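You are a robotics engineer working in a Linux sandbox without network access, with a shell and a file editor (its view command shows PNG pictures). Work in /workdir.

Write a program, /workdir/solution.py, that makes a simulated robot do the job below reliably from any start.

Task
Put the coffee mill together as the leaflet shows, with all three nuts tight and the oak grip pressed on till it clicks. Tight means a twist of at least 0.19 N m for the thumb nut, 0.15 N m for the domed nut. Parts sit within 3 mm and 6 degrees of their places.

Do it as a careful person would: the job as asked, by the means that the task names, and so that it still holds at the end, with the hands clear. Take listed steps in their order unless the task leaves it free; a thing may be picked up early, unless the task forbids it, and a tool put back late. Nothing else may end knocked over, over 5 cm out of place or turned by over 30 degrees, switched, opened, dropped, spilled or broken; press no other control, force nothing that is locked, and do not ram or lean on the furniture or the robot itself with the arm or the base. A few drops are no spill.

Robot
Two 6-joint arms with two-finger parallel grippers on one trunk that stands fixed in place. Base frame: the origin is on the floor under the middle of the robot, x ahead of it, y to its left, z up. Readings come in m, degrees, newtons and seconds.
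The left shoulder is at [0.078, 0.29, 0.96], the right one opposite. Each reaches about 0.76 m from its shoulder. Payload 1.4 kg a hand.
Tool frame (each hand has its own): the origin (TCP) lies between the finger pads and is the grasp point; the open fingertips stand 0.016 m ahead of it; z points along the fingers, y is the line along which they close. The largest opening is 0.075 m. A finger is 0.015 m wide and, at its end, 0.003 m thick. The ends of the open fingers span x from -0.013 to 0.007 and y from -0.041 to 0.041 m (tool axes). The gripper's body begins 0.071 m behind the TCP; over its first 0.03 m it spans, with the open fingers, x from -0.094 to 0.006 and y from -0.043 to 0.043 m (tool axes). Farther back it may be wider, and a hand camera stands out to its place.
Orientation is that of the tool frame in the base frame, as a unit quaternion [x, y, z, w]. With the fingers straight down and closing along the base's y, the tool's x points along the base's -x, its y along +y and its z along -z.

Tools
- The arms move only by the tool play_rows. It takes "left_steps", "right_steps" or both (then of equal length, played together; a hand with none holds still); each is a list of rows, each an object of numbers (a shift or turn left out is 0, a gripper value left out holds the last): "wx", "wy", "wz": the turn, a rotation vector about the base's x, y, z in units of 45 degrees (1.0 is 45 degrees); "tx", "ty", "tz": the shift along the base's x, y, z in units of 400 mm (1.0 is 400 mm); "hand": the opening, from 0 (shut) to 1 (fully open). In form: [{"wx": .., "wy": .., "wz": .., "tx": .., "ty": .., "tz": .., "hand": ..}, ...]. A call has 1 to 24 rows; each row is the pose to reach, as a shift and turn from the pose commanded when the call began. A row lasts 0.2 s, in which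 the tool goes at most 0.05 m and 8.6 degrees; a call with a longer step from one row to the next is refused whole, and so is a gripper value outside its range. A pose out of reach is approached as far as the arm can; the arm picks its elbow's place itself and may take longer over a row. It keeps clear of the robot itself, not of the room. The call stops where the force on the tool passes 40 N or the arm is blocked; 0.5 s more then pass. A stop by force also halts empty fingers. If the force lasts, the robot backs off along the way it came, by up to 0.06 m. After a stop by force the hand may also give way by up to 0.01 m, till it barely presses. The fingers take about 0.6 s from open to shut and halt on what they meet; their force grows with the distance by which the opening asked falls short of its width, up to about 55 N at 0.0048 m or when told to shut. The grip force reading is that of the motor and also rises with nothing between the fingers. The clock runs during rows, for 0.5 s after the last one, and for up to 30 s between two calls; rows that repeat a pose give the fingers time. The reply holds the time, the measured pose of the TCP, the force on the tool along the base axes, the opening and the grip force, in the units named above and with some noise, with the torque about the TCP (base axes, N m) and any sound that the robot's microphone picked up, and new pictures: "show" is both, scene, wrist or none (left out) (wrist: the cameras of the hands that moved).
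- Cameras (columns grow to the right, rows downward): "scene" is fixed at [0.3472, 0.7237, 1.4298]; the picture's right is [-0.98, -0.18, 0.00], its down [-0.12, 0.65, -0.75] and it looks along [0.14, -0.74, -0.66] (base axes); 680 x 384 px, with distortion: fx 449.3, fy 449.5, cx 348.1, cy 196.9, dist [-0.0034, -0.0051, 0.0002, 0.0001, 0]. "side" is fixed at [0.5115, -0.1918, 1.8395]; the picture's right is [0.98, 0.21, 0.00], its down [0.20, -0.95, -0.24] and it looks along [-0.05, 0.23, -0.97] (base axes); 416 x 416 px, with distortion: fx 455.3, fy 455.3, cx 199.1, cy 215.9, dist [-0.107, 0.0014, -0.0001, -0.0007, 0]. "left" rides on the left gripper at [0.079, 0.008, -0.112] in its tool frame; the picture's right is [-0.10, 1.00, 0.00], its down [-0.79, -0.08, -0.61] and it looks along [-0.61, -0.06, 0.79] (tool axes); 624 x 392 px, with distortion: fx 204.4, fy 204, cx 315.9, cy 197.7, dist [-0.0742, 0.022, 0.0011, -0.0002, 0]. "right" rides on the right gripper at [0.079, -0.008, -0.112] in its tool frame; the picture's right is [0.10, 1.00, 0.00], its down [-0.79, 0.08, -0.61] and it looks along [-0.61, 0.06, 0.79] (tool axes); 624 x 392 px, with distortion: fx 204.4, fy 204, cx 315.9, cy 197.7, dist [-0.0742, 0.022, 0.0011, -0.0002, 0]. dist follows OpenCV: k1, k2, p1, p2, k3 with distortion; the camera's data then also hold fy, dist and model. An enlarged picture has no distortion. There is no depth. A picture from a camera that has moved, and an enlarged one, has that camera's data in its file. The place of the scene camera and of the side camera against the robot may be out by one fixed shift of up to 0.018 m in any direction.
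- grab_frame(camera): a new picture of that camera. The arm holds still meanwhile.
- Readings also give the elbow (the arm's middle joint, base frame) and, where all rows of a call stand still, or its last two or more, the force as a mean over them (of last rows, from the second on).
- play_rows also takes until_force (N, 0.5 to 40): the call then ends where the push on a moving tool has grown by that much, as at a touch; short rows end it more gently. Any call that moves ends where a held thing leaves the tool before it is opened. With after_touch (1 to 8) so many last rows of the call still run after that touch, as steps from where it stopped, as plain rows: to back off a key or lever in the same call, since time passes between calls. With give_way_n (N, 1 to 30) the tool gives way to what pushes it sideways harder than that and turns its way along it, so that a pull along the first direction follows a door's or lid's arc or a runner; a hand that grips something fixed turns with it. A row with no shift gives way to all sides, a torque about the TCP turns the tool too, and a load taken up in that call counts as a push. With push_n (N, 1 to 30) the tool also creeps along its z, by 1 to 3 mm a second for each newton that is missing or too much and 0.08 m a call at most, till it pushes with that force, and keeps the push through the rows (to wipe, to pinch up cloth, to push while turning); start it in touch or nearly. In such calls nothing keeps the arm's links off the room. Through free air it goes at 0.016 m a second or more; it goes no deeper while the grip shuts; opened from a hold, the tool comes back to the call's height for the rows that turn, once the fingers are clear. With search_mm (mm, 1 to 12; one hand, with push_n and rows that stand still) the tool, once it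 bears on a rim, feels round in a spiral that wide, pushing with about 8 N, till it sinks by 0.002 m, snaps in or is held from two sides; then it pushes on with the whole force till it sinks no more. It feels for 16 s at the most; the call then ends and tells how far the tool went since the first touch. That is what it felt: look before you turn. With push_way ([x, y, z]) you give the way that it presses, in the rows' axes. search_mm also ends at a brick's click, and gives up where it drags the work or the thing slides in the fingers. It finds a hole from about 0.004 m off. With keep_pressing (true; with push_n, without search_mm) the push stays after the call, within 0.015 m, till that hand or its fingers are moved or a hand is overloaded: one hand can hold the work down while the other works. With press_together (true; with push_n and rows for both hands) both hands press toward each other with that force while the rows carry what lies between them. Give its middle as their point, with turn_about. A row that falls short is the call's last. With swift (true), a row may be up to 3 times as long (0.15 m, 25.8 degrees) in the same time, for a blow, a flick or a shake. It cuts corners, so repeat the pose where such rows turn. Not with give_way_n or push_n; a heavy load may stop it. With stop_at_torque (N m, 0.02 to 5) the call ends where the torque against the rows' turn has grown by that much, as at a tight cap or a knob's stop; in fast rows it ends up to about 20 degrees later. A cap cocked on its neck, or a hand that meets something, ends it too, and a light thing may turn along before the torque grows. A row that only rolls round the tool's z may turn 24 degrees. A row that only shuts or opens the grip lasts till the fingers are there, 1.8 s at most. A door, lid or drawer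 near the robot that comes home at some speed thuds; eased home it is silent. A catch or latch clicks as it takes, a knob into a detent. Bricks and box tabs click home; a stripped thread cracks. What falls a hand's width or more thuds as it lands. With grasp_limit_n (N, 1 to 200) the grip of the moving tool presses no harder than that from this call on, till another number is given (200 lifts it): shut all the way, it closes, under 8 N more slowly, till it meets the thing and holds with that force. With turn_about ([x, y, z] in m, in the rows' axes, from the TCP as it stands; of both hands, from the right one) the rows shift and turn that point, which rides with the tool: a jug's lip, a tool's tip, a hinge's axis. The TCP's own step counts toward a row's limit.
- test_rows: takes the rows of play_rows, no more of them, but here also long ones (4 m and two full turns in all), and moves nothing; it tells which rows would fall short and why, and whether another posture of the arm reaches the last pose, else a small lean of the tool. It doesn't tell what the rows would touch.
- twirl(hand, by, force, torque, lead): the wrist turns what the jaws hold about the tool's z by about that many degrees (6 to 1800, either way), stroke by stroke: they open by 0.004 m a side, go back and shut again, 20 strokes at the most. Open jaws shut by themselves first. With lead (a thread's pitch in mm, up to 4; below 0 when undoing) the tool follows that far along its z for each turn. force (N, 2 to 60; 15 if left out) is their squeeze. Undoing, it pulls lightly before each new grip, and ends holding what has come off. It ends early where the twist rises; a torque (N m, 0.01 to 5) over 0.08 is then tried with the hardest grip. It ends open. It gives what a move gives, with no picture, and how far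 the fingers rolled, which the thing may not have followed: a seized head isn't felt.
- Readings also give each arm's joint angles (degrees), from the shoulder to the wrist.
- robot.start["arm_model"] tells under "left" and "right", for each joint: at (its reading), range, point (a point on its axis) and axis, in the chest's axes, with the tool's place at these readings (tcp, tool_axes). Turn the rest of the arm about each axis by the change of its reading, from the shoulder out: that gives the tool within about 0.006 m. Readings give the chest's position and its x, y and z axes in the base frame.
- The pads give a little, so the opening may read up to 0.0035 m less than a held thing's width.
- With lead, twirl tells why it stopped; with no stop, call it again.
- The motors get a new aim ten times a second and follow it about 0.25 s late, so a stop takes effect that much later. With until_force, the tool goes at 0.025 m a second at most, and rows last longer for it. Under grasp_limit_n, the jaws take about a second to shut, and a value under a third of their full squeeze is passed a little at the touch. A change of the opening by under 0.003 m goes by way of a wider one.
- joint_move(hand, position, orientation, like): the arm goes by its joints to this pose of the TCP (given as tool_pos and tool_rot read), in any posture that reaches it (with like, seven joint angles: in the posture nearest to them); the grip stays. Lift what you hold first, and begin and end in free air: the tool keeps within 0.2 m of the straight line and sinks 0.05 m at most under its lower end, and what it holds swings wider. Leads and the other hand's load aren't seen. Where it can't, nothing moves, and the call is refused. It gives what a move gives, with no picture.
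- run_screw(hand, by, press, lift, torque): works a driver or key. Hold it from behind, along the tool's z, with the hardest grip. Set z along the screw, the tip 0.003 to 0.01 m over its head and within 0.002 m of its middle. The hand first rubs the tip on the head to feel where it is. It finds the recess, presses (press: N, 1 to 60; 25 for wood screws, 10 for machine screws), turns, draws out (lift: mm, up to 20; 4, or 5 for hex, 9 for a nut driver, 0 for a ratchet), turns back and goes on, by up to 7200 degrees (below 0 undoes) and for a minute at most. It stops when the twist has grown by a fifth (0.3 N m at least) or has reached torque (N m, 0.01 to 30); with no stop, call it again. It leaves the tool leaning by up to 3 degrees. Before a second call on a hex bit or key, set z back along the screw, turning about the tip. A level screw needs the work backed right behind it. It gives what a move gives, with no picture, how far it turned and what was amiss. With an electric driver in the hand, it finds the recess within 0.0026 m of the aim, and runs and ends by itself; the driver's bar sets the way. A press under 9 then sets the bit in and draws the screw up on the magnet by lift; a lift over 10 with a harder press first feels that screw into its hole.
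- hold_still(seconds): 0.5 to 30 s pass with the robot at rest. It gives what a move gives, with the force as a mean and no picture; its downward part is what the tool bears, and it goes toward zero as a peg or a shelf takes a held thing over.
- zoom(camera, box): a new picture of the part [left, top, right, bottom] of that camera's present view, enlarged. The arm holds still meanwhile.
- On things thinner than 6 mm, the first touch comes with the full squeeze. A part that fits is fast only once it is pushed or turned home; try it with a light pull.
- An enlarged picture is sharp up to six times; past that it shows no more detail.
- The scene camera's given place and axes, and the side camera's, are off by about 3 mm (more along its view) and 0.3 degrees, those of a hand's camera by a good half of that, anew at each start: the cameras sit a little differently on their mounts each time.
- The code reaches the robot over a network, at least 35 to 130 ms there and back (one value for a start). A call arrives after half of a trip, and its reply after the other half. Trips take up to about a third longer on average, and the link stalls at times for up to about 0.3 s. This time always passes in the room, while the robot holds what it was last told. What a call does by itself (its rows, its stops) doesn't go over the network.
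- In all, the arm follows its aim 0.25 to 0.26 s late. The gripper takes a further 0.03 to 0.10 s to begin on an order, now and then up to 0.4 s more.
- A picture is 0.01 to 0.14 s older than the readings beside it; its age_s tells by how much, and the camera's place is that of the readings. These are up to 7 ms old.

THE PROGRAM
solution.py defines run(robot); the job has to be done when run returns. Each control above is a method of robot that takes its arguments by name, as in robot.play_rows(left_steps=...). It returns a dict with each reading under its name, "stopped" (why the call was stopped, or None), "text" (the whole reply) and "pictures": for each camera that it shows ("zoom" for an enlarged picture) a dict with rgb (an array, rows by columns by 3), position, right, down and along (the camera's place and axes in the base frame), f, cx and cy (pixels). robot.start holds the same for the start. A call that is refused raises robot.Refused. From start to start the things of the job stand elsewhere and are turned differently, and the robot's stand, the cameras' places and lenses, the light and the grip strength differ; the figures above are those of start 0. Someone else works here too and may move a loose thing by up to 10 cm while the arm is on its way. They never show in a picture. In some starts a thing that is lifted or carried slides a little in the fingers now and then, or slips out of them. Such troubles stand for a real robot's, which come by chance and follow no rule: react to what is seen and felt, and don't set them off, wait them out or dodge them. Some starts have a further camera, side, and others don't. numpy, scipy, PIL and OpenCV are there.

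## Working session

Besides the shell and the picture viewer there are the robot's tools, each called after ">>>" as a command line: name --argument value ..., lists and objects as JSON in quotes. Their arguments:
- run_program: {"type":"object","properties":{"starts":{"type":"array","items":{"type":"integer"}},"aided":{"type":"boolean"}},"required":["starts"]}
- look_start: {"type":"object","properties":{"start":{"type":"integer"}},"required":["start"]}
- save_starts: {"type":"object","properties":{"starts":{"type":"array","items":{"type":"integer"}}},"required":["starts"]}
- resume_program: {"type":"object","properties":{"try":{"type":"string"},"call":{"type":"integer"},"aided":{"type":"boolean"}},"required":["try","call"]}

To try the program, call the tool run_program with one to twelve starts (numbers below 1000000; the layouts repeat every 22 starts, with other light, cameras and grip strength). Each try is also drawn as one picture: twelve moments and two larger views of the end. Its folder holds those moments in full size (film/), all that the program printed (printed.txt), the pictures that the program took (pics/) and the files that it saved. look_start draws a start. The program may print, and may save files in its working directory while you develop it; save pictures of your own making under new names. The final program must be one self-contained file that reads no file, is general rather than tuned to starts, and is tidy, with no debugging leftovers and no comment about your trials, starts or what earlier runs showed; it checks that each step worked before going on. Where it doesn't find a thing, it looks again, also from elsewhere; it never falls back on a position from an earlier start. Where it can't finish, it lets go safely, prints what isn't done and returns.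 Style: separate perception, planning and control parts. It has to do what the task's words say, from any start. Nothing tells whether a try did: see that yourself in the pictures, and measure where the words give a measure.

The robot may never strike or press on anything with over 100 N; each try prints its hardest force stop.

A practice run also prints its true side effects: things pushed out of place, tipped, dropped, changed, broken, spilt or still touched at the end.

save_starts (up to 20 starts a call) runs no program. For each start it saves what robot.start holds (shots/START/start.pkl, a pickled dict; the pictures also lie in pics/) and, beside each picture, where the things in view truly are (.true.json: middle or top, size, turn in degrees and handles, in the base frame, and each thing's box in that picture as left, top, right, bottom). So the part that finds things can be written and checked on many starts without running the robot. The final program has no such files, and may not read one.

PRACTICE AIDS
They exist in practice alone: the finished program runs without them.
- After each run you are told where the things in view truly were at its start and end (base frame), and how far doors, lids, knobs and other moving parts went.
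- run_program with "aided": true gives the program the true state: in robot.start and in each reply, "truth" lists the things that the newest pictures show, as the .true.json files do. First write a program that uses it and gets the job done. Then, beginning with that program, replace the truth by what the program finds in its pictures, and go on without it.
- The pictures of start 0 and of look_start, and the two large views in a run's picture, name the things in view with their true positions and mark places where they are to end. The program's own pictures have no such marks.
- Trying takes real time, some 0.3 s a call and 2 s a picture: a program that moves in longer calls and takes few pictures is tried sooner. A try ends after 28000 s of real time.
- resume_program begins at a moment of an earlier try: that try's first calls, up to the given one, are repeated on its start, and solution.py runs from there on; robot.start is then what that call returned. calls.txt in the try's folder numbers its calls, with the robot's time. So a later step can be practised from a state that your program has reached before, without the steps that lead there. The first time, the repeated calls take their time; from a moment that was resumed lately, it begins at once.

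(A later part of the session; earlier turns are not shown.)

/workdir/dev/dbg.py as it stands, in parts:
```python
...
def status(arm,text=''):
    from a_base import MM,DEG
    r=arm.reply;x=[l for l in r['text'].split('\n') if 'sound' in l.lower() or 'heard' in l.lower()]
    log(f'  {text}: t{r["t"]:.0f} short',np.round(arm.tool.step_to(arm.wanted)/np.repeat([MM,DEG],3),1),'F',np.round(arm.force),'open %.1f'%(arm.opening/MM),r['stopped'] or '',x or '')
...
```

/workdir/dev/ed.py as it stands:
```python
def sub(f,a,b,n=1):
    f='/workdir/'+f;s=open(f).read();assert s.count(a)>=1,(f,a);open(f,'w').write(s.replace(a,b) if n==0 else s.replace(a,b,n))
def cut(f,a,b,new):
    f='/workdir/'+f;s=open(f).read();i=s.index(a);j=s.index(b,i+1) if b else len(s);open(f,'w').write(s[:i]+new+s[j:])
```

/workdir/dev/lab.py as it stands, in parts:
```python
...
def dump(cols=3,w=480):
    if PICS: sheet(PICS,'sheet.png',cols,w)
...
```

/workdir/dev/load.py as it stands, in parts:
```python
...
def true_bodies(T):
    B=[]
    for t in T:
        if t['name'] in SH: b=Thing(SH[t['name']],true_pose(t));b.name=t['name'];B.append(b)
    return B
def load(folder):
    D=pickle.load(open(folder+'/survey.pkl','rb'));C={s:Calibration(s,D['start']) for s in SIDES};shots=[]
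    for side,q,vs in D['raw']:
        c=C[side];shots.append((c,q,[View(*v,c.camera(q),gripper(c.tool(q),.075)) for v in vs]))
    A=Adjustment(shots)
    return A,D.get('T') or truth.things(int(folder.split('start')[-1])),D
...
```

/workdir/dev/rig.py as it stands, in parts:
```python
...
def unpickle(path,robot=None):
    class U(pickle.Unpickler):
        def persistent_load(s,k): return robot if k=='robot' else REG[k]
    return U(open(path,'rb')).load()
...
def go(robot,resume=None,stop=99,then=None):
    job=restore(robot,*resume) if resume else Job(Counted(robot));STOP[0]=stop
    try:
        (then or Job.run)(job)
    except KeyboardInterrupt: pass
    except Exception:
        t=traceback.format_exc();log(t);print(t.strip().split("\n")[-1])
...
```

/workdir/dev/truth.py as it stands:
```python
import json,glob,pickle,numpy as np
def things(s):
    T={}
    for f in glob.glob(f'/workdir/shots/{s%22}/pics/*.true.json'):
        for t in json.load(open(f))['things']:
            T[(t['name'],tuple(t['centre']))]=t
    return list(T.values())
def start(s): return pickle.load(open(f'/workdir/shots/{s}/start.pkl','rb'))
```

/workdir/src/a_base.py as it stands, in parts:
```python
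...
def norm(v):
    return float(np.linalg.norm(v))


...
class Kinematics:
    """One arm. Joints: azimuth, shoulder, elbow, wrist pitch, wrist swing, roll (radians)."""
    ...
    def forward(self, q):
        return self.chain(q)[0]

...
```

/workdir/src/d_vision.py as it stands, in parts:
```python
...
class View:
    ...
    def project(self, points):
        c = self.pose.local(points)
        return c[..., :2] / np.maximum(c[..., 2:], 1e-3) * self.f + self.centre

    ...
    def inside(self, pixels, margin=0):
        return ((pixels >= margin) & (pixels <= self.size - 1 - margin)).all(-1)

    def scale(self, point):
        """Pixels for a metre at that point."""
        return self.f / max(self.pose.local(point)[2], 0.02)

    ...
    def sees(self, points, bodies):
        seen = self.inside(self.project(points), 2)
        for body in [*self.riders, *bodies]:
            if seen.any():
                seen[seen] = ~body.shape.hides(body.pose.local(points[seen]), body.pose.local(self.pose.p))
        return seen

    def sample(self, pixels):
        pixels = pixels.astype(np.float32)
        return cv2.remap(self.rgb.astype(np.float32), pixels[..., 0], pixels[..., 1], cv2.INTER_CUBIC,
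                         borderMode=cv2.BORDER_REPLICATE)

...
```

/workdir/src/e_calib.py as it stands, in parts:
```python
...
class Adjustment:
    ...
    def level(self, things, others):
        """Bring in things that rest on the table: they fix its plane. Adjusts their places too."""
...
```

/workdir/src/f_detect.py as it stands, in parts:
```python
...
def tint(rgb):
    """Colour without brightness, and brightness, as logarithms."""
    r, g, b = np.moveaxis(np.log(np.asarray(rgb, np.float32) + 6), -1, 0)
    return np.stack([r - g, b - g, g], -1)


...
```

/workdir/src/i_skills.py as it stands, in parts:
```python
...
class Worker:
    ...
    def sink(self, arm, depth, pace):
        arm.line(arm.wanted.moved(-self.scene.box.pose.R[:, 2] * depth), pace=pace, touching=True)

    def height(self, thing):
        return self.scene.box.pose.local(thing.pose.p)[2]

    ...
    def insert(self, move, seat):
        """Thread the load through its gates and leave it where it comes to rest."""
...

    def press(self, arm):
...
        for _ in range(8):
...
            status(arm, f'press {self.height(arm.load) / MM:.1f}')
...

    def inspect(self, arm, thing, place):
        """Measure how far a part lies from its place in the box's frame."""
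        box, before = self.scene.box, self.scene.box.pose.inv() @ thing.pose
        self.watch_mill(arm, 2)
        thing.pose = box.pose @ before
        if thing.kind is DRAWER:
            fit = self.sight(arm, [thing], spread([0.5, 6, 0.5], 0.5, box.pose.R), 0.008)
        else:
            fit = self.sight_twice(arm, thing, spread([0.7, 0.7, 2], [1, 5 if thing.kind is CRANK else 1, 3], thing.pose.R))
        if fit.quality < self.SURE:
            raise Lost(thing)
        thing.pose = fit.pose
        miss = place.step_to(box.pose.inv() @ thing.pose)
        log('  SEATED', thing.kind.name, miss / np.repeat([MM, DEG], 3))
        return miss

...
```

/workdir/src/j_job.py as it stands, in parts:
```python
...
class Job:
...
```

```bash
cd /workdir; cat runs/033*/log.txt | grep -v "see box\|off \|travel" | cut -c1-220 | head -70
```

```text
1107 CHECKPOINT 1107 done 16 cpu 0
1107 MOVE oak grip True 0.11 left [0.5  0.25 0.74] lean 9.97
1109   see oak grip q0.62 n78 d [ 3.2 -0.2 -2.4 -0.2 -0.6  0. ]
1111   see oak grip q0.61 n75 d [ 0.7  1.3 -0.1  0.   0.2 -0. ]
1115   grip: t1533 short [-0.6 -0.9 -0.   0.1  0.1 -0.2] F [-1. -0.  1.] open 25.6  
1116   lift: t1535 short [0. 0. 0. 0. 0. 0.] F [ 0. -0. -0.] open 25.6  
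1117   see oak grip q0.71 n66 d [ 1.   1.4 -0.3  0.   0.1  0.2]
1120   see oak grip q0.64 n66 d [-0.1  0.2  0.2  0.  -0.   0. ]
1122   see both q0.46 n115 d [-0.7 -1.  -1.4  0.4  0.2 -0. ]
1126   see crank q0.54 n112 d [ 1.9  1.1 -1.3  0.4  0.3  0.8]
1127   see both q0.68 n242 d [ 0.4 -0.7 -0.9 -0.8 -0.3  0.2]
1127   pin [ 85.03  -1.94 216.32]
1127   miss [ 3.48  1.26 -1.8   0.25  0.3   0.45]
1128   miss [-1.31  0.41 -0.22  0.11  0.3  -0.19]
1129   miss [-0.83 -0.49  0.82 -0.16 -0.02 -0.18]
1130   miss [-0.64 -0.45  0.9  -0.15 -0.03 -0.16]
1131   miss [-0.09  0.27  0.97  0.02 -0.31  0.39]
1132   gate -7.6 at [-0.3  -0.06]: t1554 short [-0.2 -0.4 -0.4  0.1 -0.1 -0.3] F [-0. -1.  1.] open 25.6  
1133   home -2.0: t1555 short [-0.3 -0.4 -1.1 -0.  -0.1 -0.3] F [-1. -1.  0.] open 25.6  
1134   press 198.4: t1556 short [-0.4 -0.5 -0.4 -0.  -0.  -0.4] F [-0. -0.  0.] open 25.6  
1135   press 196.1: t1558 short [-0.3 -0.5 -0.1 -0.  -0.  -0.3] F [0. 0. 1.] open 25.6  
1136   press 194.5: t1559 short [-0.2 -0.6 -0.5 -0.  -0.1 -0.4] F [ 0. -1.  2.] open 25.6  
1137   press 193.6: t1560 short [-0.9 -0.1 -1.6  0.1  0.1 -0.4] F [-0. -1.  3.] open 25.6  ['heard: snap']
1138   press 193.2: t1562 short [-0.8 -0.2 -3.3  0.2  0.1 -0.4] F [-0. -0.  4.] open 25.6  
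1139   press 193.1: t1563 short [-0.7 -0.2 -5.2  0.2  0.1 -0.4] F [-1.  0.  6.] open 25.6  
1140   press 193.2: t1565 short [-0.7 -0.3 -7.2  0.4  0.3 -0.4] F [-0. -0.  8.] open 25.6  
1141   press 193.1: t1566 short [-0.6 -0.3 -9.2  0.5  0.3 -0.4] F [-0.  0.  9.] open 25.6  
1142   press 193.0: t1567 short [ -0.5  -0.3 -11.    0.9   0.6  -0.4] F [ 0. -1.  9.] open 25.6  
1143   press 193.0: t1569 short [ -0.3  -0.1 -13.    1.    0.6  -0.3] F [-1. -0. 12.] open 25.6  
1144   press 192.9: t1570 short [ -0.3   0.2 -14.9   1.    0.7  -0.3] F [-1. -0. 14.] open 25.6  
1145   press 192.6: t1571 short [ -0.5   0.3 -16.6   1.2   0.7  -0.4] F [-1. -0. 16.] open 25.6  
1145 Traceback (most recent call last):
  File "/workdir/dev/rig.py", line 48, in go
    (then or Job.run)(job)
    ~~~~~~~~~~~~~~~~~^^^^^
  File "/workdir/src/j_job.py", line 72, in run
    step()
    ~~~~^^
  File "/workdir/src/j_job.py", line 70, in <lambda>
    steps = [self.survey, self.make_room] + [lambda seat=seat: self.fit(seat) for seat in SEATS]
                                                               ~~~~~~~~^^^^^^
  File "/workdir/src/j_job.py", line 63, in fit
    worker.insert(move, seat)
    ~~~~~~~~~~~~~^^^^^^^^^^^^
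  File "/workdir/src/i_skills.py", line 242, in insert
    self.press(arm)
    ~~~~~~~~~~^^^^^
  File "/workdir/src/i_skills.py", line 257, in press
    raise Trouble(f"the {arm.load.kind.name} does not click")
a_base.Trouble: the oak grip does not click
```

```bash
cd /workdir; python - <<'E'
import sys;sys.path.insert(0,'dev')
from ed import *
cut('src/i_skills.py','    def press(self','    def inspect(self','''    def press(self, arm):
        """Press the load down till it is heard to click, or yields no more."""
        for _ in range(8):
            self.sink(arm, 0.003, 0.002)
            status(arm, f'press {self.height(arm.load) / MM:.1f}')
            if any(sound in arm.reply["text"] for sound in ("snap", "click")):
                return self.sink(arm, 0.003, 0.002)

''')
E
cat > solution.py <<'E'
import sys; sys.path[:0]=['/workdir/dev','/workdir/src']
from rig import *
def run(robot): go(robot,None,stop=1)
E
cat dev/load.py; df -h /workdir | tail -1; du -sh runs; free -m | head -2
```

```text
import sys;sys.path[:0]=["/workdir/dev","/workdir/src"];import dbg
from draw import *
from e_calib import *
import time,truth
SH={'mill box':BOX,'grounds drawer':DRAWER,'ring burr':RING,'burr spindle':SPINDLE,'copper hopper':HOPPER,'iron bridge':BRIDGE,'coil spring':SPRING,'grind wheel':WHEEL,'nylon collar':COLLAR,'iron crank':CRANK,'long brass spacer':SPACER,'domed nut':DOME,'oak grip':GRIP,'thumb nut':NUT}
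def true_pose(t):
    S=SH[t['name']].shape;R=rot_z(t['yaw']*DEG)
    if t['tilt']>45: R=R@rot_y(np.pi/2);return Pose(np.array(t['centre'])-R@S.centre,R)
    p=np.array(t['centre'])-R@S.centre;p[2]=t['foot_top_z'][0];return Pose(p,R)
def true_bodies(T):
    B=[]
    for t in T:
        if t['name'] in SH: b=Thing(SH[t['name']],true_pose(t));b.name=t['name'];B.append(b)
    return B
def load(folder):
    D=pickle.load(open(folder+'/survey.pkl','rb'));C={s:Calibration(s,D['start']) for s in SIDES};shots=[]
    for side,q,vs in D['raw']:
        c=C[side];shots.append((c,q,[View(*v,c.camera(q),gripper(c.tool(q),.075)) for v in vs]))
    A=Adjustment(shots)
    return A,D.get('T') or truth.things(int(folder.split('start')[-1])),D
RUNS=['/workdir/runs/014_start142','/workdir/runs/014_start137','/workdir/runs/014_start139','/workdir/runs/013_start141']
def report(A):
    print('   play',A.play.std(0)/np.repeat([MM,DEG],3))
    for c in A.arms: v=c.values;print('   foot',v[:3]/MM,v[3:6]/DEG,'off',v[6:12]/DEG,'sag',v[13:17]/DEG,'mount',v[18:21]/MM)
if __name__=='__main__':
    for f in RUNS:
        t=time.time();A,T,D=load(f);print(f[-9:],'%.1f'%(time.time()-t),A.sure.sum())
        B=[b for b in true_bodies(T) if b.pose.tilt<.1 and b.pose.p[2]<.742];P0=np.array([b.pose.p for b in B])
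        for k in range(2):
            t=time.time();A.level(B,[]);print('  level %.1f'%(time.time()-t))
        report(A)
        P=np.array([b.pose.p for b in B]);X=np.c_[P0[:,:2],np.ones(len(P))];M=np.linalg.lstsq(X,P[:,:2],rcond=None)[0];print(M.ravel()*1000,np.abs(X@M-P[:,:2]).max(1)/MM)
/dev/vda        252G  3.3G   78G   5% /
1.8G	runs
               total        used        free      shared  buff/cache   available
Mem:            3984         272        3800          13          72        3712
```

>>> run_program --starts '[0,1,2,3,4,9,10,12,13,18,19]'

```text
start 0: the program ran to its end; ended at 65 s after 84 calls; force stops 0; side effects: none; picture: runs/034_start0/film.png
truly, at the start (base frame, m): mill box middle [0.532, 0.122, 0.816], turned -94.0 degrees; grounds drawer middle [0.43, 0.301, 0.763], turned -89.0 degrees; ring burr middle [0.348, 0.128, 0.75], turned 162.0 degrees; burr spindle middle [0.637, -0.083, 0.82], turned -84.0 degrees; copper hopper middle [0.642, 0.331, 0.76], turned -80.0 degrees; iron bridge middle [0.546, -0.095, 0.748], turned -93.0 degrees; coil spring middle [0.411, -0.045, 0.748], turned 158.0 degrees; grind wheel middle [0.656, 0.038, 0.746], turned 3.0 degrees; nylon collar middle [0.5, -0.194, 0.745], turned -66.0 degrees; iron crank middle [0.406, 0.14, 0.757], turned -91.0 degrees; long brass spacer middle [0.565, 0.007, 0.761], turned -93.0 degrees; long brass spacer middle [0.445, -0.212, 0.761], turned -110.0 degrees; domed nut middle [0.448, -0.108, 0.751], turned 55.0 degrees; oak grip middle [0.678, 0.219, 0.758], turned 115.0 degrees; thumb nut middle [0.403, 0.04, 0.746], turned -15.0 degrees; thumb nut middle [0.448, -0.16, 0.746], turned 114.0 degrees
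truly, at the end (base frame, m): mill box middle [0.532, 0.122, 0.816], turned -94.0 degrees; grounds drawer middle [0.43, 0.301, 0.763], turned -89.0 degrees; ring burr middle [0.348, 0.128, 0.75], turned 162.0 degrees; burr spindle middle [0.637, -0.083, 0.82], turned -84.0 degrees; copper hopper middle [0.642, 0.331, 0.76], turned -80.0 degrees; iron bridge middle [0.546, -0.095, 0.748], turned -93.0 degrees; coil spring middle [0.411, -0.045, 0.748], turned 158.0 degrees; grind wheel middle [0.656, 0.038, 0.746], turned 3.0 degrees; nylon collar middle [0.5, -0.194, 0.745], turned -66.0 degrees; iron crank middle [0.406, 0.14, 0.757], turned -91.0 degrees; long brass spacer middle [0.565, 0.007, 0.761], turned -93.0 degrees; long brass spacer middle [0.445, -0.212, 0.761], turned -110.0 degrees; domed nut middle [0.448, -0.108, 0.751], turned 55.0 degrees; oak grip middle [0.678, 0.219, 0.758], turned 115.0 degrees; thumb nut middle [0.403, 0.04, 0.746], turned -15.0 degrees; thumb nut middle [0.448, -0.16, 0.746], turned 114.0 degrees

start 1: the program ran to its end; ended at 67 s after 84 calls; force stops 0; side effects: none; picture: runs/034_start1/film.png
truly, at the start (base frame, m): mill box middle [0.545, 0.177, 0.816], turned 95.0 degrees; grounds drawer middle [0.364, 0.328, 0.763], turned -96.0 degrees; ring burr middle [0.625, 0.383, 0.75], turned 53.0 degrees; burr spindle middle [0.557, -0.035, 0.82], turned -90.0 degrees; copper hopper middle [0.545, 0.494, 0.76], turned 82.0 degrees; iron bridge middle [0.437, -0.099, 0.748], turned 164.0 degrees; coil spring middle [0.387, 0.067, 0.748], turned 21.0 degrees; grind wheel middle [0.454, 0.034, 0.746], turned 109.0 degrees; nylon collar middle [0.616, -0.133, 0.745], turned -7.0 degrees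; iron crank middle [0.317, -0.038, 0.757], turned -77.0 degrees; long brass spacer middle [0.444, -0.031, 0.761], turned -116.0 degrees; long brass spacer middle [0.418, -0.171, 0.761], turned -166.0 degrees; domed nut middle [0.414, 0.122, 0.751], turned -86.0 degrees; oak grip middle [0.486, 0.314, 0.758], turned -7.0 degrees; thumb nut middle [0.655, 0.011, 0.746], turned 113.0 degrees; thumb nut middle [0.497, -0.16, 0.746], turned 103.0 degrees
truly, at the end (base frame, m): mill box middle [0.545, 0.177, 0.816], turned 95.0 degrees; grounds drawer middle [0.364, 0.328, 0.763], turned -96.0 degrees; ring burr middle [0.625, 0.383, 0.75], turned 53.0 degrees; burr spindle middle [0.557, -0.035, 0.82], turned -90.0 degrees; copper hopper middle [0.545, 0.494, 0.76], turned 82.0 degrees; iron bridge middle [0.437, -0.099, 0.748], turned 164.0 degrees; coil spring middle [0.387, 0.067, 0.748], turned 21.0 degrees; grind wheel middle [0.454, 0.034, 0.746], turned 109.0 degrees; nylon collar middle [0.616, -0.133, 0.745], turned -7.0 degrees; iron crank middle [0.317, -0.038, 0.757], turned -77.0 degrees; long brass spacer middle [0.444, -0.031, 0.761], turned -116.0 degrees; long brass spacer middle [0.418, -0.171, 0.761], turned -166.0 degrees; domed nut middle [0.414, 0.122, 0.751], turned -86.0 degrees; oak grip middle [0.486, 0.314, 0.758], turned -7.0 degrees; thumb nut middle [0.655, 0.011, 0.746], turned 113.0 degrees; thumb nut middle [0.497, -0.16, 0.746], turned 103.0 degrees

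start 2: the program ran to its end; ended at 72 s after 84 calls; force stops 0; side effects: none; picture: runs/034_start2/film.png
truly, at the start (base frame, m): mill box middle [0.488, 0.045, 0.816], turned 11.0 degrees; grounds drawer middle [0.372, 0.254, 0.763], turned -114.0 degrees; ring burr middle [0.608, 0.208, 0.75], turned -26.0 degrees; burr spindle middle [0.516, -0.135, 0.82], turned -82.0 degrees; copper hopper middle [0.582, 0.372, 0.76], turned 131.0 degrees; iron bridge middle [0.704, -0.171, 0.748], turned -98.0 degrees; coil spring middle [0.319, 0.125, 0.748], turned 36.0 degrees; grind wheel middle [0.435, -0.193, 0.746], turned -73.0 degrees; nylon collar middle [0.367, -0.141, 0.745], turned -56.0 degrees; iron crank middle [0.332, -0.016, 0.757], turned 0.0 degrees; long brass spacer middle [0.697, 0.005, 0.761], turned 121.0 degrees; long brass spacer middle [0.356, -0.114, 0.761], turned -162.0 degrees; domed nut middle [0.348, -0.061, 0.751], turned -23.0 degrees; oak grip middle [0.494, 0.209, 0.758], turned -57.0 degrees; thumb nut middle [0.372, -0.227, 0.746], turned 133.0 degrees; thumb nut middle [0.438, -0.114, 0.746], turned 89.0 degrees
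truly, at the end (base frame, m): mill box middle [0.488, 0.045, 0.816], turned 11.0 degrees; grounds drawer middle [0.372, 0.254, 0.763], turned -114.0 degrees; ring burr middle [0.608, 0.208, 0.75], turned -26.0 degrees; burr spindle middle [0.516, -0.135, 0.82], turned -82.0 degrees; copper hopper middle [0.582, 0.372, 0.76], turned 131.0 degrees; iron bridge middle [0.704, -0.171, 0.748], turned -98.0 degrees; coil spring middle [0.319, 0.125, 0.748], turned 36.0 degrees; grind wheel middle [0.435, -0.193, 0.746], turned -73.0 degrees; nylon collar middle [0.367, -0.141, 0.745], turned -56.0 degrees; iron crank middle [0.332, -0.016, 0.757], turned 0.0 degrees; long brass spacer middle [0.697, 0.005, 0.761], turned 121.0 degrees; long brass spacer middle [0.356, -0.114, 0.761], turned -162.0 degrees; domed nut middle [0.348, -0.061, 0.751], turned -23.0 degrees; oak grip middle [0.494, 0.209, 0.758], turned -57.0 degrees; thumb nut middle [0.372, -0.227, 0.746], turned 133.0 degrees; thumb nut middle [0.438, -0.114, 0.746], turned 89.0 degrees

start 3: the program ran to its end; ended at 72 s after 84 calls; force stops 0; side effects: none; picture: runs/034_start3/film.png
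truly, at the start (base frame, m): mill box middle [0.386, 0.197, 0.816], turned -50.0 degrees; grounds drawer middle [0.222, 0.277, 0.763], turned -42.0 degrees; ring burr middle [0.456, 0.366, 0.75], turned -115.0 degrees; burr spindle middle [0.594, 0.206, 0.82], turned -49.0 degrees; copper hopper middle [0.326, 0.496, 0.76], turned -123.0 degrees; iron bridge middle [0.782, 0.161, 0.748], turned 42.0 degrees; coil spring middle [0.356, 0.364, 0.748], turned -61.0 degrees; grind wheel middle [0.43, 0.019, 0.746], turned -128.0 degrees; nylon collar middle [0.568, -0.064, 0.745], turned -171.0 degrees; iron crank middle [0.514, -0.024, 0.757], turned 27.0 degrees; long brass spacer middle [0.569, 0.074, 0.761], turned 174.0 degrees; long brass spacer middle [0.633, 0.106, 0.761], turned -109.0 degrees; domed nut middle [0.264, 0.07, 0.751], turned -67.0 degrees; oak grip middle [0.517, 0.125, 0.758], turned 27.0 degrees; thumb nut middle [0.461, 0.105, 0.746], turned 27.0 degrees; thumb nut middle [0.586, 0.294, 0.746], turned 67.0 degrees
truly, at the end (base frame, m): mill box middle [0.386, 0.197, 0.816], turned -50.0 degrees; grounds drawer middle [0.222, 0.277, 0.763], turned -42.0 degrees; ring burr middle [0.456, 0.366, 0.75], turned -115.0 degrees; burr spindle middle [0.594, 0.206, 0.82], turned -49.0 degrees; copper hopper middle [0.326, 0.496, 0.76], turned -123.0 degrees; iron bridge middle [0.782, 0.161, 0.748], turned 42.0 degrees; coil spring middle [0.356, 0.364, 0.748], turned -61.0 degrees; grind wheel middle [0.43, 0.019, 0.746], turned -128.0 degrees; nylon collar middle [0.568, -0.064, 0.745], turned -171.0 degrees; iron crank middle [0.514, -0.024, 0.757], turned 27.0 degrees; long brass spacer middle [0.569, 0.074, 0.761], turned 174.0 degrees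; long brass spacer middle [0.633, 0.106, 0.761], turned -109.0 degrees; domed nut middle [0.264, 0.07, 0.751], turned -67.0 degrees; oak grip middle [0.517, 0.125, 0.758], turned 27.0 degrees; thumb nut middle [0.461, 0.105, 0.746], turned 27.0 degrees; thumb nut middle [0.586, 0.294, 0.746], turned 67.0 degrees

start 4: the program ran to its end; ended at 65 s after 84 calls; force stops 0; side effects: none; picture: runs/034_start4/film.png
truly, at the start (base frame, m): mill box middle [0.451, 0.144, 0.816], turned -89.0 degrees; grounds drawer middle [0.352, 0.293, 0.763], turned -87.0 degrees; ring burr middle [0.587, 0.241, 0.75], turned 130.0 degrees; burr spindle middle [0.584, 0.059, 0.82], turned -94.0 degrees; copper hopper middle [0.52, 0.394, 0.76], turned 71.0 degrees; iron bridge middle [0.5, -0.168, 0.748], turned -150.0 degrees; coil spring middle [0.337, -0.068, 0.748], turned -129.0 degrees; grind wheel middle [0.349, 0.017, 0.746], turned 73.0 degrees; nylon collar middle [0.289, -0.09, 0.745], turned -78.0 degrees; iron crank middle [0.51, -0.051, 0.757], turned -106.0 degrees; long brass spacer middle [0.443, 0.024, 0.761], turned 150.0 degrees; long brass spacer middle [0.644, 0.099, 0.761], turned 75.0 degrees; domed nut middle [0.43, -0.065, 0.751], turned -6.0 degrees; oak grip middle [0.628, 0.343, 0.758], turned 112.0 degrees; thumb nut middle [0.763, 0.058, 0.746], turned 154.0 degrees; thumb nut middle [0.658, -0.04, 0.746], turned 150.0 degrees
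truly, at the end (base frame, m): mill box middle [0.451, 0.144, 0.816], turned -89.0 degrees; grounds drawer middle [0.352, 0.293, 0.763], turned -87.0 degrees; ring burr middle [0.587, 0.241, 0.75], turned 130.0 degrees; burr spindle middle [0.584, 0.059, 0.82], turned -94.0 degrees; copper hopper middle [0.52, 0.394, 0.76], turned 71.0 degrees; iron bridge middle [0.5, -0.168, 0.748], turned -150.0 degrees; coil spring middle [0.337, -0.068, 0.748], turned -129.0 degrees; grind wheel middle [0.349, 0.017, 0.746], turned 73.0 degrees; nylon collar middle [0.289, -0.09, 0.745], turned -78.0 degrees; iron crank middle [0.51, -0.051, 0.757], turned -106.0 degrees; long brass spacer middle [0.443, 0.024, 0.761], turned 150.0 degrees; long brass spacer middle [0.644, 0.099, 0.761], turned 75.0 degrees; domed nut middle [0.43, -0.065, 0.751], turned -6.0 degrees; oak grip middle [0.628, 0.343, 0.758], turned 112.0 degrees; thumb nut middle [0.763, 0.058, 0.746], turned 154.0 degrees; thumb nut middle [0.658, -0.04, 0.746], turned 150.0 degrees

start 9: the program ran to its end; ended at 66 s after 84 calls; force stops 0; side effects: none; picture: runs/034_start9/film.png
truly, at the start (base frame, m): mill box middle [0.51, 0.056, 0.816], turned -86.0 degrees; grounds drawer middle [0.362, 0.229, 0.763], turned -107.0 degrees; ring burr middle [0.644, 0.083, 0.75], turned -155.0 degrees; burr spindle middle [0.592, -0.085, 0.82], turned -77.0 degrees; copper hopper middle [0.56, 0.36, 0.76], turned 144.0 degrees; iron bridge middle [0.325, -0.132, 0.748], turned 48.0 degrees; coil spring middle [0.651, 0.155, 0.748], turned 25.0 degrees; grind wheel middle [0.507, -0.073, 0.746], turned 174.0 degrees; nylon collar middle [0.426, -0.179, 0.745], turned -126.0 degrees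; iron crank middle [0.359, 0.11, 0.757], turned 29.0 degrees; long brass spacer middle [0.503, -0.09, 0.773], turned -85.0 degrees; long brass spacer middle [0.412, -0.13, 0.761], turned 169.0 degrees; domed nut middle [0.522, -0.199, 0.751], turned 80.0 degrees; oak grip middle [0.391, 0.04, 0.758], turned 90.0 degrees; thumb nut middle [0.493, 0.196, 0.746], turned -146.0 degrees; thumb nut middle [0.32, 0.033, 0.746], turned -54.0 degrees
truly, at the end (base frame, m): mill box middle [0.51, 0.056, 0.816], turned -86.0 degrees; grounds drawer middle [0.362, 0.229, 0.763], turned -107.0 degrees; ring burr middle [0.644, 0.083, 0.75], turned -155.0 degrees; burr spindle middle [0.592, -0.085, 0.82], turned -77.0 degrees; copper hopper middle [0.56, 0.36, 0.76], turned 144.0 degrees; iron bridge middle [0.325, -0.132, 0.748], turned 48.0 degrees; coil spring middle [0.651, 0.155, 0.748], turned 25.0 degrees; grind wheel middle [0.507, -0.073, 0.746], turned 174.0 degrees; nylon collar middle [0.426, -0.179, 0.745], turned -126.0 degrees; iron crank middle [0.359, 0.11, 0.757], turned 29.0 degrees; long brass spacer middle [0.503, -0.09, 0.773], turned -85.0 degrees; long brass spacer middle [0.412, -0.13, 0.761], turned 169.0 degrees; domed nut middle [0.522, -0.199, 0.751], turned 80.0 degrees; oak grip middle [0.391, 0.04, 0.758], turned 90.0 degrees; thumb nut middle [0.493, 0.196, 0.746], turned -146.0 degrees; thumb nut middle [0.32, 0.033, 0.746], turned -54.0 degrees

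start 10: the program ran to its end; ended at 69 s after 84 calls; force stops 0; side effects: none; picture: runs/034_start10/film.png
truly, at the start (base frame, m): mill box middle [0.497, 0.045, 0.816], turned -98.0 degrees; grounds drawer middle [0.362, 0.264, 0.763], turned -83.0 degrees; ring burr middle [0.545, 0.354, 0.75], turned -95.0 degrees; burr spindle middle [0.572, -0.089, 0.82], turned -92.0 degrees; copper hopper middle [0.528, 0.207, 0.76], turned -56.0 degrees; iron bridge middle [0.404, -0.137, 0.748], turned -87.0 degrees; coil spring middle [0.343, -0.003, 0.748], turned 59.0 degrees; grind wheel middle [0.65, -0.157, 0.746], turned 130.0 degrees; nylon collar middle [0.68, -0.252, 0.745], turned -174.0 degrees; iron crank middle [0.35, 0.091, 0.757], turned 136.0 degrees; long brass spacer middle [0.67, -0.201, 0.747], turned 27.0 degrees; long brass spacer middle [0.313, -0.253, 0.761], turned 152.0 degrees; domed nut middle [0.356, -0.152, 0.751], turned 159.0 degrees; oak grip middle [0.656, 0.089, 0.758], turned -33.0 degrees; thumb nut middle [0.325, -0.065, 0.746], turned 102.0 degrees; thumb nut middle [0.654, -0.06, 0.746], turned -53.0 degrees
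truly, at the end (base frame, m): mill box middle [0.497, 0.045, 0.816], turned -98.0 degrees; grounds drawer middle [0.362, 0.264, 0.763], turned -83.0 degrees; ring burr middle [0.545, 0.354, 0.75], turned -95.0 degrees; burr spindle middle [0.572, -0.089, 0.82], turned -92.0 degrees; copper hopper middle [0.528, 0.207, 0.76], turned -56.0 degrees; iron bridge middle [0.404, -0.137, 0.748], turned -87.0 degrees; coil spring middle [0.343, -0.003, 0.748], turned 59.0 degrees; grind wheel middle [0.65, -0.157, 0.746], turned 130.0 degrees; nylon collar middle [0.68, -0.252, 0.745], turned -174.0 degrees; iron crank middle [0.35, 0.091, 0.757], turned 136.0 degrees; long brass spacer middle [0.67, -0.201, 0.747], turned 27.0 degrees; long brass spacer middle [0.313, -0.253, 0.761], turned 152.0 degrees; domed nut middle [0.356, -0.152, 0.751], turned 159.0 degrees; oak grip middle [0.656, 0.089, 0.758], turned -33.0 degrees; thumb nut middle [0.325, -0.065, 0.746], turned 102.0 degrees; thumb nut middle [0.654, -0.06, 0.746], turned -53.0 degrees

start 12: the program ran to its end; ended at 67 s after 84 calls; force stops 0; side effects: none; picture: runs/034_start12/film.png
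truly, at the start (base frame, m): mill box middle [0.457, 0.166, 0.816], turned 137.0 degrees; grounds drawer middle [0.256, 0.111, 0.763], turned -44.0 degrees; ring burr middle [0.567, 0.264, 0.75], turned 36.0 degrees; burr spindle middle [0.607, 0.056, 0.82], turned -45.0 degrees; copper hopper middle [0.231, 0.295, 0.76], turned -159.0 degrees; iron bridge middle [0.578, -0.049, 0.748], turned -71.0 degrees; coil spring middle [0.39, 0.025, 0.748], turned 18.0 degrees; grind wheel middle [0.534, -0.235, 0.746], turned 39.0 degrees; nylon collar middle [0.726, 0.111, 0.745], turned 20.0 degrees; iron crank middle [0.349, -0.006, 0.757], turned 122.0 degrees; long brass spacer middle [0.653, 0.177, 0.761], turned -108.0 degrees; long brass spacer middle [0.751, 0.054, 0.761], turned -161.0 degrees; domed nut middle [0.564, 0.108, 0.751], turned 56.0 degrees; oak grip middle [0.426, 0.387, 0.758], turned 96.0 degrees; thumb nut middle [0.449, 0.016, 0.746], turned -155.0 degrees; thumb nut middle [0.525, -0.108, 0.746], turned -162.0 degrees
truly, at the end (base frame, m): mill box middle [0.457, 0.166, 0.816], turned 137.0 degrees; grounds drawer middle [0.256, 0.111, 0.763], turned -44.0 degrees; ring burr middle [0.567, 0.264, 0.75], turned 36.0 degrees; burr spindle middle [0.607, 0.056, 0.82], turned -45.0 degrees; copper hopper middle [0.231, 0.295, 0.76], turned -159.0 degrees; iron bridge middle [0.578, -0.049, 0.748], turned -71.0 degrees; coil spring middle [0.39, 0.025, 0.748], turned 18.0 degrees; grind wheel middle [0.534, -0.235, 0.746], turned 39.0 degrees; nylon collar middle [0.726, 0.111, 0.745], turned 20.0 degrees; iron crank middle [0.349, -0.006, 0.757], turned 122.0 degrees; long brass spacer middle [0.653, 0.177, 0.761], turned -108.0 degrees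; long brass spacer middle [0.751, 0.054, 0.761], turned -161.0 degrees; domed nut middle [0.564, 0.108, 0.751], turned 56.0 degrees; oak grip middle [0.426, 0.387, 0.758], turned 96.0 degrees; thumb nut middle [0.449, 0.016, 0.746], turned -155.0 degrees; thumb nut middle [0.525, -0.108, 0.746], turned -162.0 degrees

start 13: the program ran to its end; ended at 68 s after 84 calls; force stops 0; side effects: none; picture: runs/034_start13/film.png
truly, at the start (base frame, m): mill box middle [0.422, 0.17, 0.816], turned -44.0 degrees; grounds drawer middle [0.252, 0.25, 0.763], turned -47.0 degrees; ring burr middle [0.515, 0.26, 0.75], turned 50.0 degrees; burr spindle middle [0.596, 0.076, 0.82], turned -49.0 degrees; copper hopper middle [0.334, 0.391, 0.76], turned -59.0 degrees; iron bridge middle [0.553, -0.061, 0.748], turned -61.0 degrees; coil spring middle [0.395, 0.026, 0.748], turned 142.0 degrees; grind wheel middle [0.505, 0.062, 0.746], turned 125.0 degrees; nylon collar middle [0.439, -0.056, 0.745], turned 42.0 degrees; iron crank middle [0.291, 0.034, 0.757], turned 141.0 degrees; long brass spacer middle [0.636, 0.16, 0.761], turned -34.0 degrees; long brass spacer middle [0.709, 0.091, 0.761], turned -3.0 degrees; domed nut middle [0.519, -0.127, 0.751], turned -20.0 degrees; oak grip middle [0.444, 0.008, 0.758], turned -45.0 degrees; thumb nut middle [0.383, -0.097, 0.746], turned 131.0 degrees; thumb nut middle [0.574, 0.136, 0.746], turned -70.0 degrees
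truly, at the end (base frame, m): mill box middle [0.422, 0.17, 0.816], turned -44.0 degrees; grounds drawer middle [0.252, 0.25, 0.763], turned -47.0 degrees; ring burr middle [0.515, 0.26, 0.75], turned 50.0 degrees; burr spindle middle [0.596, 0.076, 0.82], turned -49.0 degrees; copper hopper middle [0.334, 0.391, 0.76], turned -59.0 degrees; iron bridge middle [0.553, -0.061, 0.748], turned -61.0 degrees; coil spring middle [0.395, 0.026, 0.748], turned 142.0 degrees; grind wheel middle [0.505, 0.062, 0.746], turned 125.0 degrees; nylon collar middle [0.439, -0.056, 0.745], turned 42.0 degrees; iron crank middle [0.291, 0.034, 0.757], turned 141.0 degrees; long brass spacer middle [0.636, 0.16, 0.761], turned -34.0 degrees; long brass spacer middle [0.709, 0.091, 0.761], turned -3.0 degrees; domed nut middle [0.519, -0.127, 0.751], turned -20.0 degrees; oak grip middle [0.444, 0.008, 0.758], turned -45.0 degrees; thumb nut middle [0.383, -0.097, 0.746], turned 131.0 degrees; thumb nut middle [0.574, 0.136, 0.746], turned -70.0 degrees

start 18: the program ran to its end; ended at 69 s after 84 calls; force stops 0; side effects: none; picture: runs/034_start18/film.png
truly, at the start (base frame, m): mill box middle [0.562, 0.074, 0.816], turned -100.0 degrees; grounds drawer middle [0.459, 0.273, 0.763], turned -108.0 degrees; ring burr middle [0.677, 0.235, 0.75], turned 146.0 degrees; burr spindle middle [0.58, -0.062, 0.82], turned -91.0 degrees; copper hopper middle [0.619, 0.375, 0.76], turned -41.0 degrees; iron bridge middle [0.48, -0.173, 0.748], turned 81.0 degrees; coil spring middle [0.41, -0.16, 0.748], turned -132.0 degrees; grind wheel middle [0.347, -0.137, 0.746], turned 160.0 degrees; nylon collar middle [0.391, -0.029, 0.745], turned -92.0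 degrees; iron crank middle [0.35, -0.031, 0.757], turned -89.0 degrees; long brass spacer middle [0.339, -0.219, 0.761], turned -103.0 degrees; long brass spacer middle [0.7, 0.083, 0.761], turned -17.0 degrees; domed nut middle [0.408, -0.216, 0.751], turned 32.0 degrees; oak grip middle [0.438, 0.063, 0.758], turned 159.0 degrees; thumb nut middle [0.719, 0.006, 0.746], turned -68.0 degrees; thumb nut middle [0.331, 0.167, 0.746], turned 54.0 degrees
truly, at the end (base frame, m): mill box middle [0.562, 0.074, 0.816], turned -100.0 degrees; grounds drawer middle [0.459, 0.273, 0.763], turned -108.0 degrees; ring burr middle [0.677, 0.235, 0.75], turned 146.0 degrees; burr spindle middle [0.58, -0.062, 0.82], turned -91.0 degrees; copper hopper middle [0.619, 0.375, 0.76], turned -41.0 degrees; iron bridge middle [0.48, -0.173, 0.748], turned 81.0 degrees; coil spring middle [0.41, -0.16, 0.748], turned -132.0 degrees; grind wheel middle [0.347, -0.137, 0.746], turned 160.0 degrees; nylon collar middle [0.391, -0.029, 0.745], turned -92.0 degrees; iron crank middle [0.35, -0.031, 0.757], turned -89.0 degrees; long brass spacer middle [0.339, -0.219, 0.761], turned -103.0 degrees; long brass spacer middle [0.7, 0.083, 0.761], turned -17.0 degrees; domed nut middle [0.408, -0.216, 0.751], turned 32.0 degrees; oak grip middle [0.438, 0.063, 0.758], turned 159.0 degrees; thumb nut middle [0.719, 0.006, 0.746], turned -68.0 degrees; thumb nut middle [0.331, 0.167, 0.746], turned 54.0 degrees

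start 19: the program ran to its end; ended at 66 s after 84 calls; force stops 0; side effects: none; picture: runs/034_start19/film.png
truly, at the start (base frame, m): mill box middle [0.439, 0.154, 0.816], turned -46.0 degrees; grounds drawer middle [0.253, 0.237, 0.763], turned -37.0 degrees; ring burr middle [0.526, 0.285, 0.75], turned 115.0 degrees; burr spindle middle [0.568, 0.08, 0.82], turned -29.0 degrees; copper hopper middle [0.408, 0.357, 0.76], turned 33.0 degrees; iron bridge middle [0.567, -0.018, 0.748], turned -43.0 degrees; coil spring middle [0.475, -0.06, 0.748], turned 30.0 degrees; grind wheel middle [0.64, -0.117, 0.746], turned -148.0 degrees; nylon collar middle [0.6, 0.222, 0.745], turned 144.0 degrees; iron crank middle [0.301, 0.067, 0.757], turned 124.0 degrees; long brass spacer middle [0.407, -0.065, 0.761], turned -161.0 degrees; long brass spacer middle [0.702, 0.049, 0.761], turned -63.0 degrees; domed nut middle [0.27, 0.003, 0.751], turned -20.0 degrees; oak grip middle [0.233, 0.046, 0.758], turned 166.0 degrees; thumb nut middle [0.487, -0.009, 0.746], turned 64.0 degrees; thumb nut middle [0.48, 0.047, 0.746], turned 51.0 degrees
truly, at the end (base frame, m): mill box middle [0.439, 0.154, 0.816], turned -46.0 degrees; grounds drawer middle [0.253, 0.237, 0.763], turned -37.0 degrees; ring burr middle [0.526, 0.285, 0.75], turned 115.0 degrees; burr spindle middle [0.568, 0.08, 0.82], turned -29.0 degrees; copper hopper middle [0.408, 0.357, 0.76], turned 33.0 degrees; iron bridge middle [0.567, -0.018, 0.748], turned -43.0 degrees; coil spring middle [0.475, -0.06, 0.748], turned 30.0 degrees; grind wheel middle [0.64, -0.117, 0.746], turned -148.0 degrees; nylon collar middle [0.6, 0.222, 0.745], turned 144.0 degrees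; iron crank middle [0.301, 0.067, 0.757], turned 124.0 degrees; long brass spacer middle [0.407, -0.065, 0.761], turned -161.0 degrees; long brass spacer middle [0.702, 0.049, 0.761], turned -63.0 degrees; domed nut middle [0.27, 0.003, 0.751], turned -20.0 degrees; oak grip middle [0.233, 0.046, 0.758], turned 166.0 degrees; thumb nut middle [0.487, -0.009, 0.746], turned 64.0 degrees; thumb nut middle [0.48, 0.047, 0.746], turned 51.0 degrees
```

```bash
cd /workdir; for d in runs/03[4-9]* runs/04*; do echo $d $(tail -1 $d/log.txt) $(ls $d/*.pkl | wc -l); done; du -sh runs/034*
```

```text
runs/034_start0 84 CHECKPOINT 84 done 1 cpu 7 3
runs/034_start1 84 CHECKPOINT 84 done 1 cpu 6 3
runs/034_start10 84 CHECKPOINT 84 done 1 cpu 6 3
runs/034_start12 84 CHECKPOINT 84 done 1 cpu 6 3
runs/034_start13 84 CHECKPOINT 84 done 1 cpu 6 3
runs/034_start18 84 CHECKPOINT 84 done 1 cpu 6 3
runs/034_start19 84 CHECKPOINT 84 done 1 cpu 6 3
runs/034_start2 84 CHECKPOINT 84 done 1 cpu 6 3
runs/034_start3 84 CHECKPOINT 84 done 1 cpu 6 3
runs/034_start4 84 CHECKPOINT 84 done 1 cpu 7 3
runs/034_start9 84 CHECKPOINT 84 done 1 cpu 6 3
runs/04* 0
73M	runs/034_start0
73M	runs/034_start1
73M	runs/034_start10
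73M	runs/034_start12
72M	runs/034_start13
71M	runs/034_start18
74M	runs/034_start19
74M	runs/034_start2
73M	runs/034_start3
72M	runs/034_start4
73M	runs/034_start9tail: cannot open 'runs/04*/log.txt' for reading: No such file or directory
ls: cannot access 'runs/04*/*.pkl': No such file or directory
```

```bash
cd /workdir/dev; cat > d0.py <<'E'
from rig import *
from load import *
builtins.log=lambda *a:None
import glob
os.makedirs('/workdir/maps',exist_ok=True)
for f in sorted(glob.glob('/workdir/runs/034_*'))+['/workdir/runs/020_start20']:
    n=int(f.split('start')[-1]);A,T,D=load(f);P0=[v.pose for v in A.views];B=true_bodies(T);Bt=[b.pose.p for b in B]
    job=unpickle(f+'/state_84.pkl');pickle.dump((job.scene.top,job.scene.strange),open(f'/workdir/maps/{n}.pkl','wb'))
    A.level([b for b in B if b.pose.tilt<.1 and b.pose.p[2]<.742],[])
    dz=[np.mean([(a@v.pose.inv())(b.pose.p)[2]-b.pose.p[2] for a,v in zip(P0,A.views)]) for b in B]
    print(n,'dz %.1f..%.1f'%(min(dz)/MM,max(dz)/MM),'dxy max %.1f'%(max(norm(b.pose.p-p) for b,p in zip(B,Bt))/MM),end=' | ')
    cols={}
    for b in B:
        c=[]
        for _,_,vs in A.shots:
            for v in vs[1:]:
                p=b.pose(b.shape.skin)
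                if v.inside(v.project(b.centre),10) and v.scale(b.centre)>800:
                    p=p[v.sees(p,B)];
                    if len(p)>10: c.append(np.median(tint(np.clip(v.sample(v.project(p)[None])[0],0,255)),0))
        if c: cols.setdefault(b.kind.name,[]).append(np.median(c,0))
    pickle.dump(cols,open(f'/workdir/maps/c{n}.pkl','wb'))
print()
C=[pickle.load(open(f,'rb')) for f in glob.glob('/workdir/maps/c*.pkl')]
for k in C[0]:
    c=np.array([x for d in C for x in d.get(k,[])]);print(k,len(c),c.mean(0),c.std(0),np.abs(c-c.mean(0)).max(0))
K=Kinematics('right',D['start']);print([round(K.forward(np.array(s)*DEG).p[2],2) for s in Job.STATIONS])
E
time python d0.py
```

```text
0 dz -2.6..1.1 dxy max 2.9 | 1 dz 0.1..1.5 dxy max 4.8 | 10 dz -5.4..0.9 dxy max 3.9 | 12 dz -7.6..1.8 dxy max 3.2 | 13 dz -0.1..2.2 dxy max 3.3 | 18 dz 0.3..3.0 dxy max 4.9 | 19 dz -5.0..0.1 dxy max 2.5 | 2 dz 0.6..2.5 dxy max 2.9 | 3 dz -1.4..1.6 dxy max 3.5 | 4 dz 1.2..4.5 dxy max 5.0 | 9 dz -3.7..1.7 dxy max 2.3 | 20 dz -6.3..-0.2 dxy max 4.6 | 
box 12 [ 0.3  -0.2   4.09] [0.04 0.04 0.06] [0.1  0.1  0.15]
drawer 12 [ 0.18 -0.25  4.68] [0.03 0.03 0.15] [0.08 0.06 0.31]
ring burr 12 [-0.04 -0.05  4.42] [0.04 0.04 0.09] [0.1  0.08 0.22]
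spindle 12 [ 0.06 -0.1   4.67] [0.03 0.04 0.09] [0.05 0.09 0.2 ]
hopper 12 [ 0.34 -0.37  4.07] [0.03 0.04 0.12] [0.06 0.11 0.23]
bridge 12 [0.02 0.01 4.13] [0.03 0.04 0.17] [0.09 0.09 0.31]
spring 12 [ 0.01 -0.02  4.85] [0.03 0.03 0.11] [0.08 0.06 0.28]
grind wheel 12 [0.02 0.01 4.08] [0.04 0.04 0.13] [0.1  0.08 0.32]
collar 12 [ 0.02 -0.04  5.23] [0.03 0.03 0.08] [0.07 0.06 0.14]
crank 12 [-0.01  0.    4.18] [0.03 0.04 0.12] [0.06 0.09 0.19]
spacer 24 [ 0.09 -0.57  4.38] [0.07 0.16 0.14] [0.27 0.49 0.29]
domed nut 12 [-0.02 -0.03  4.78] [0.03 0.03 0.12] [0.09 0.06 0.28]
oak grip 12 [ 0.27 -0.37  4.56] [0.03 0.03 0.1 ] [0.05 0.09 0.23]
thumb nut 24 [ 0.19 -0.68  4.55] [0.03 0.06 0.14] [0.08 0.14 0.42]
[np.float64(1.03), np.float64(1.01), np.float64(0.99), np.float64(1.04), np.float64(0.98), np.float64(1.02), np.float64(0.99), np.float64(1.02), np.float64(1.03), np.float64(1.01)]
real	1m1.926s
user	0m59.594s
sys	0m2.290s
```

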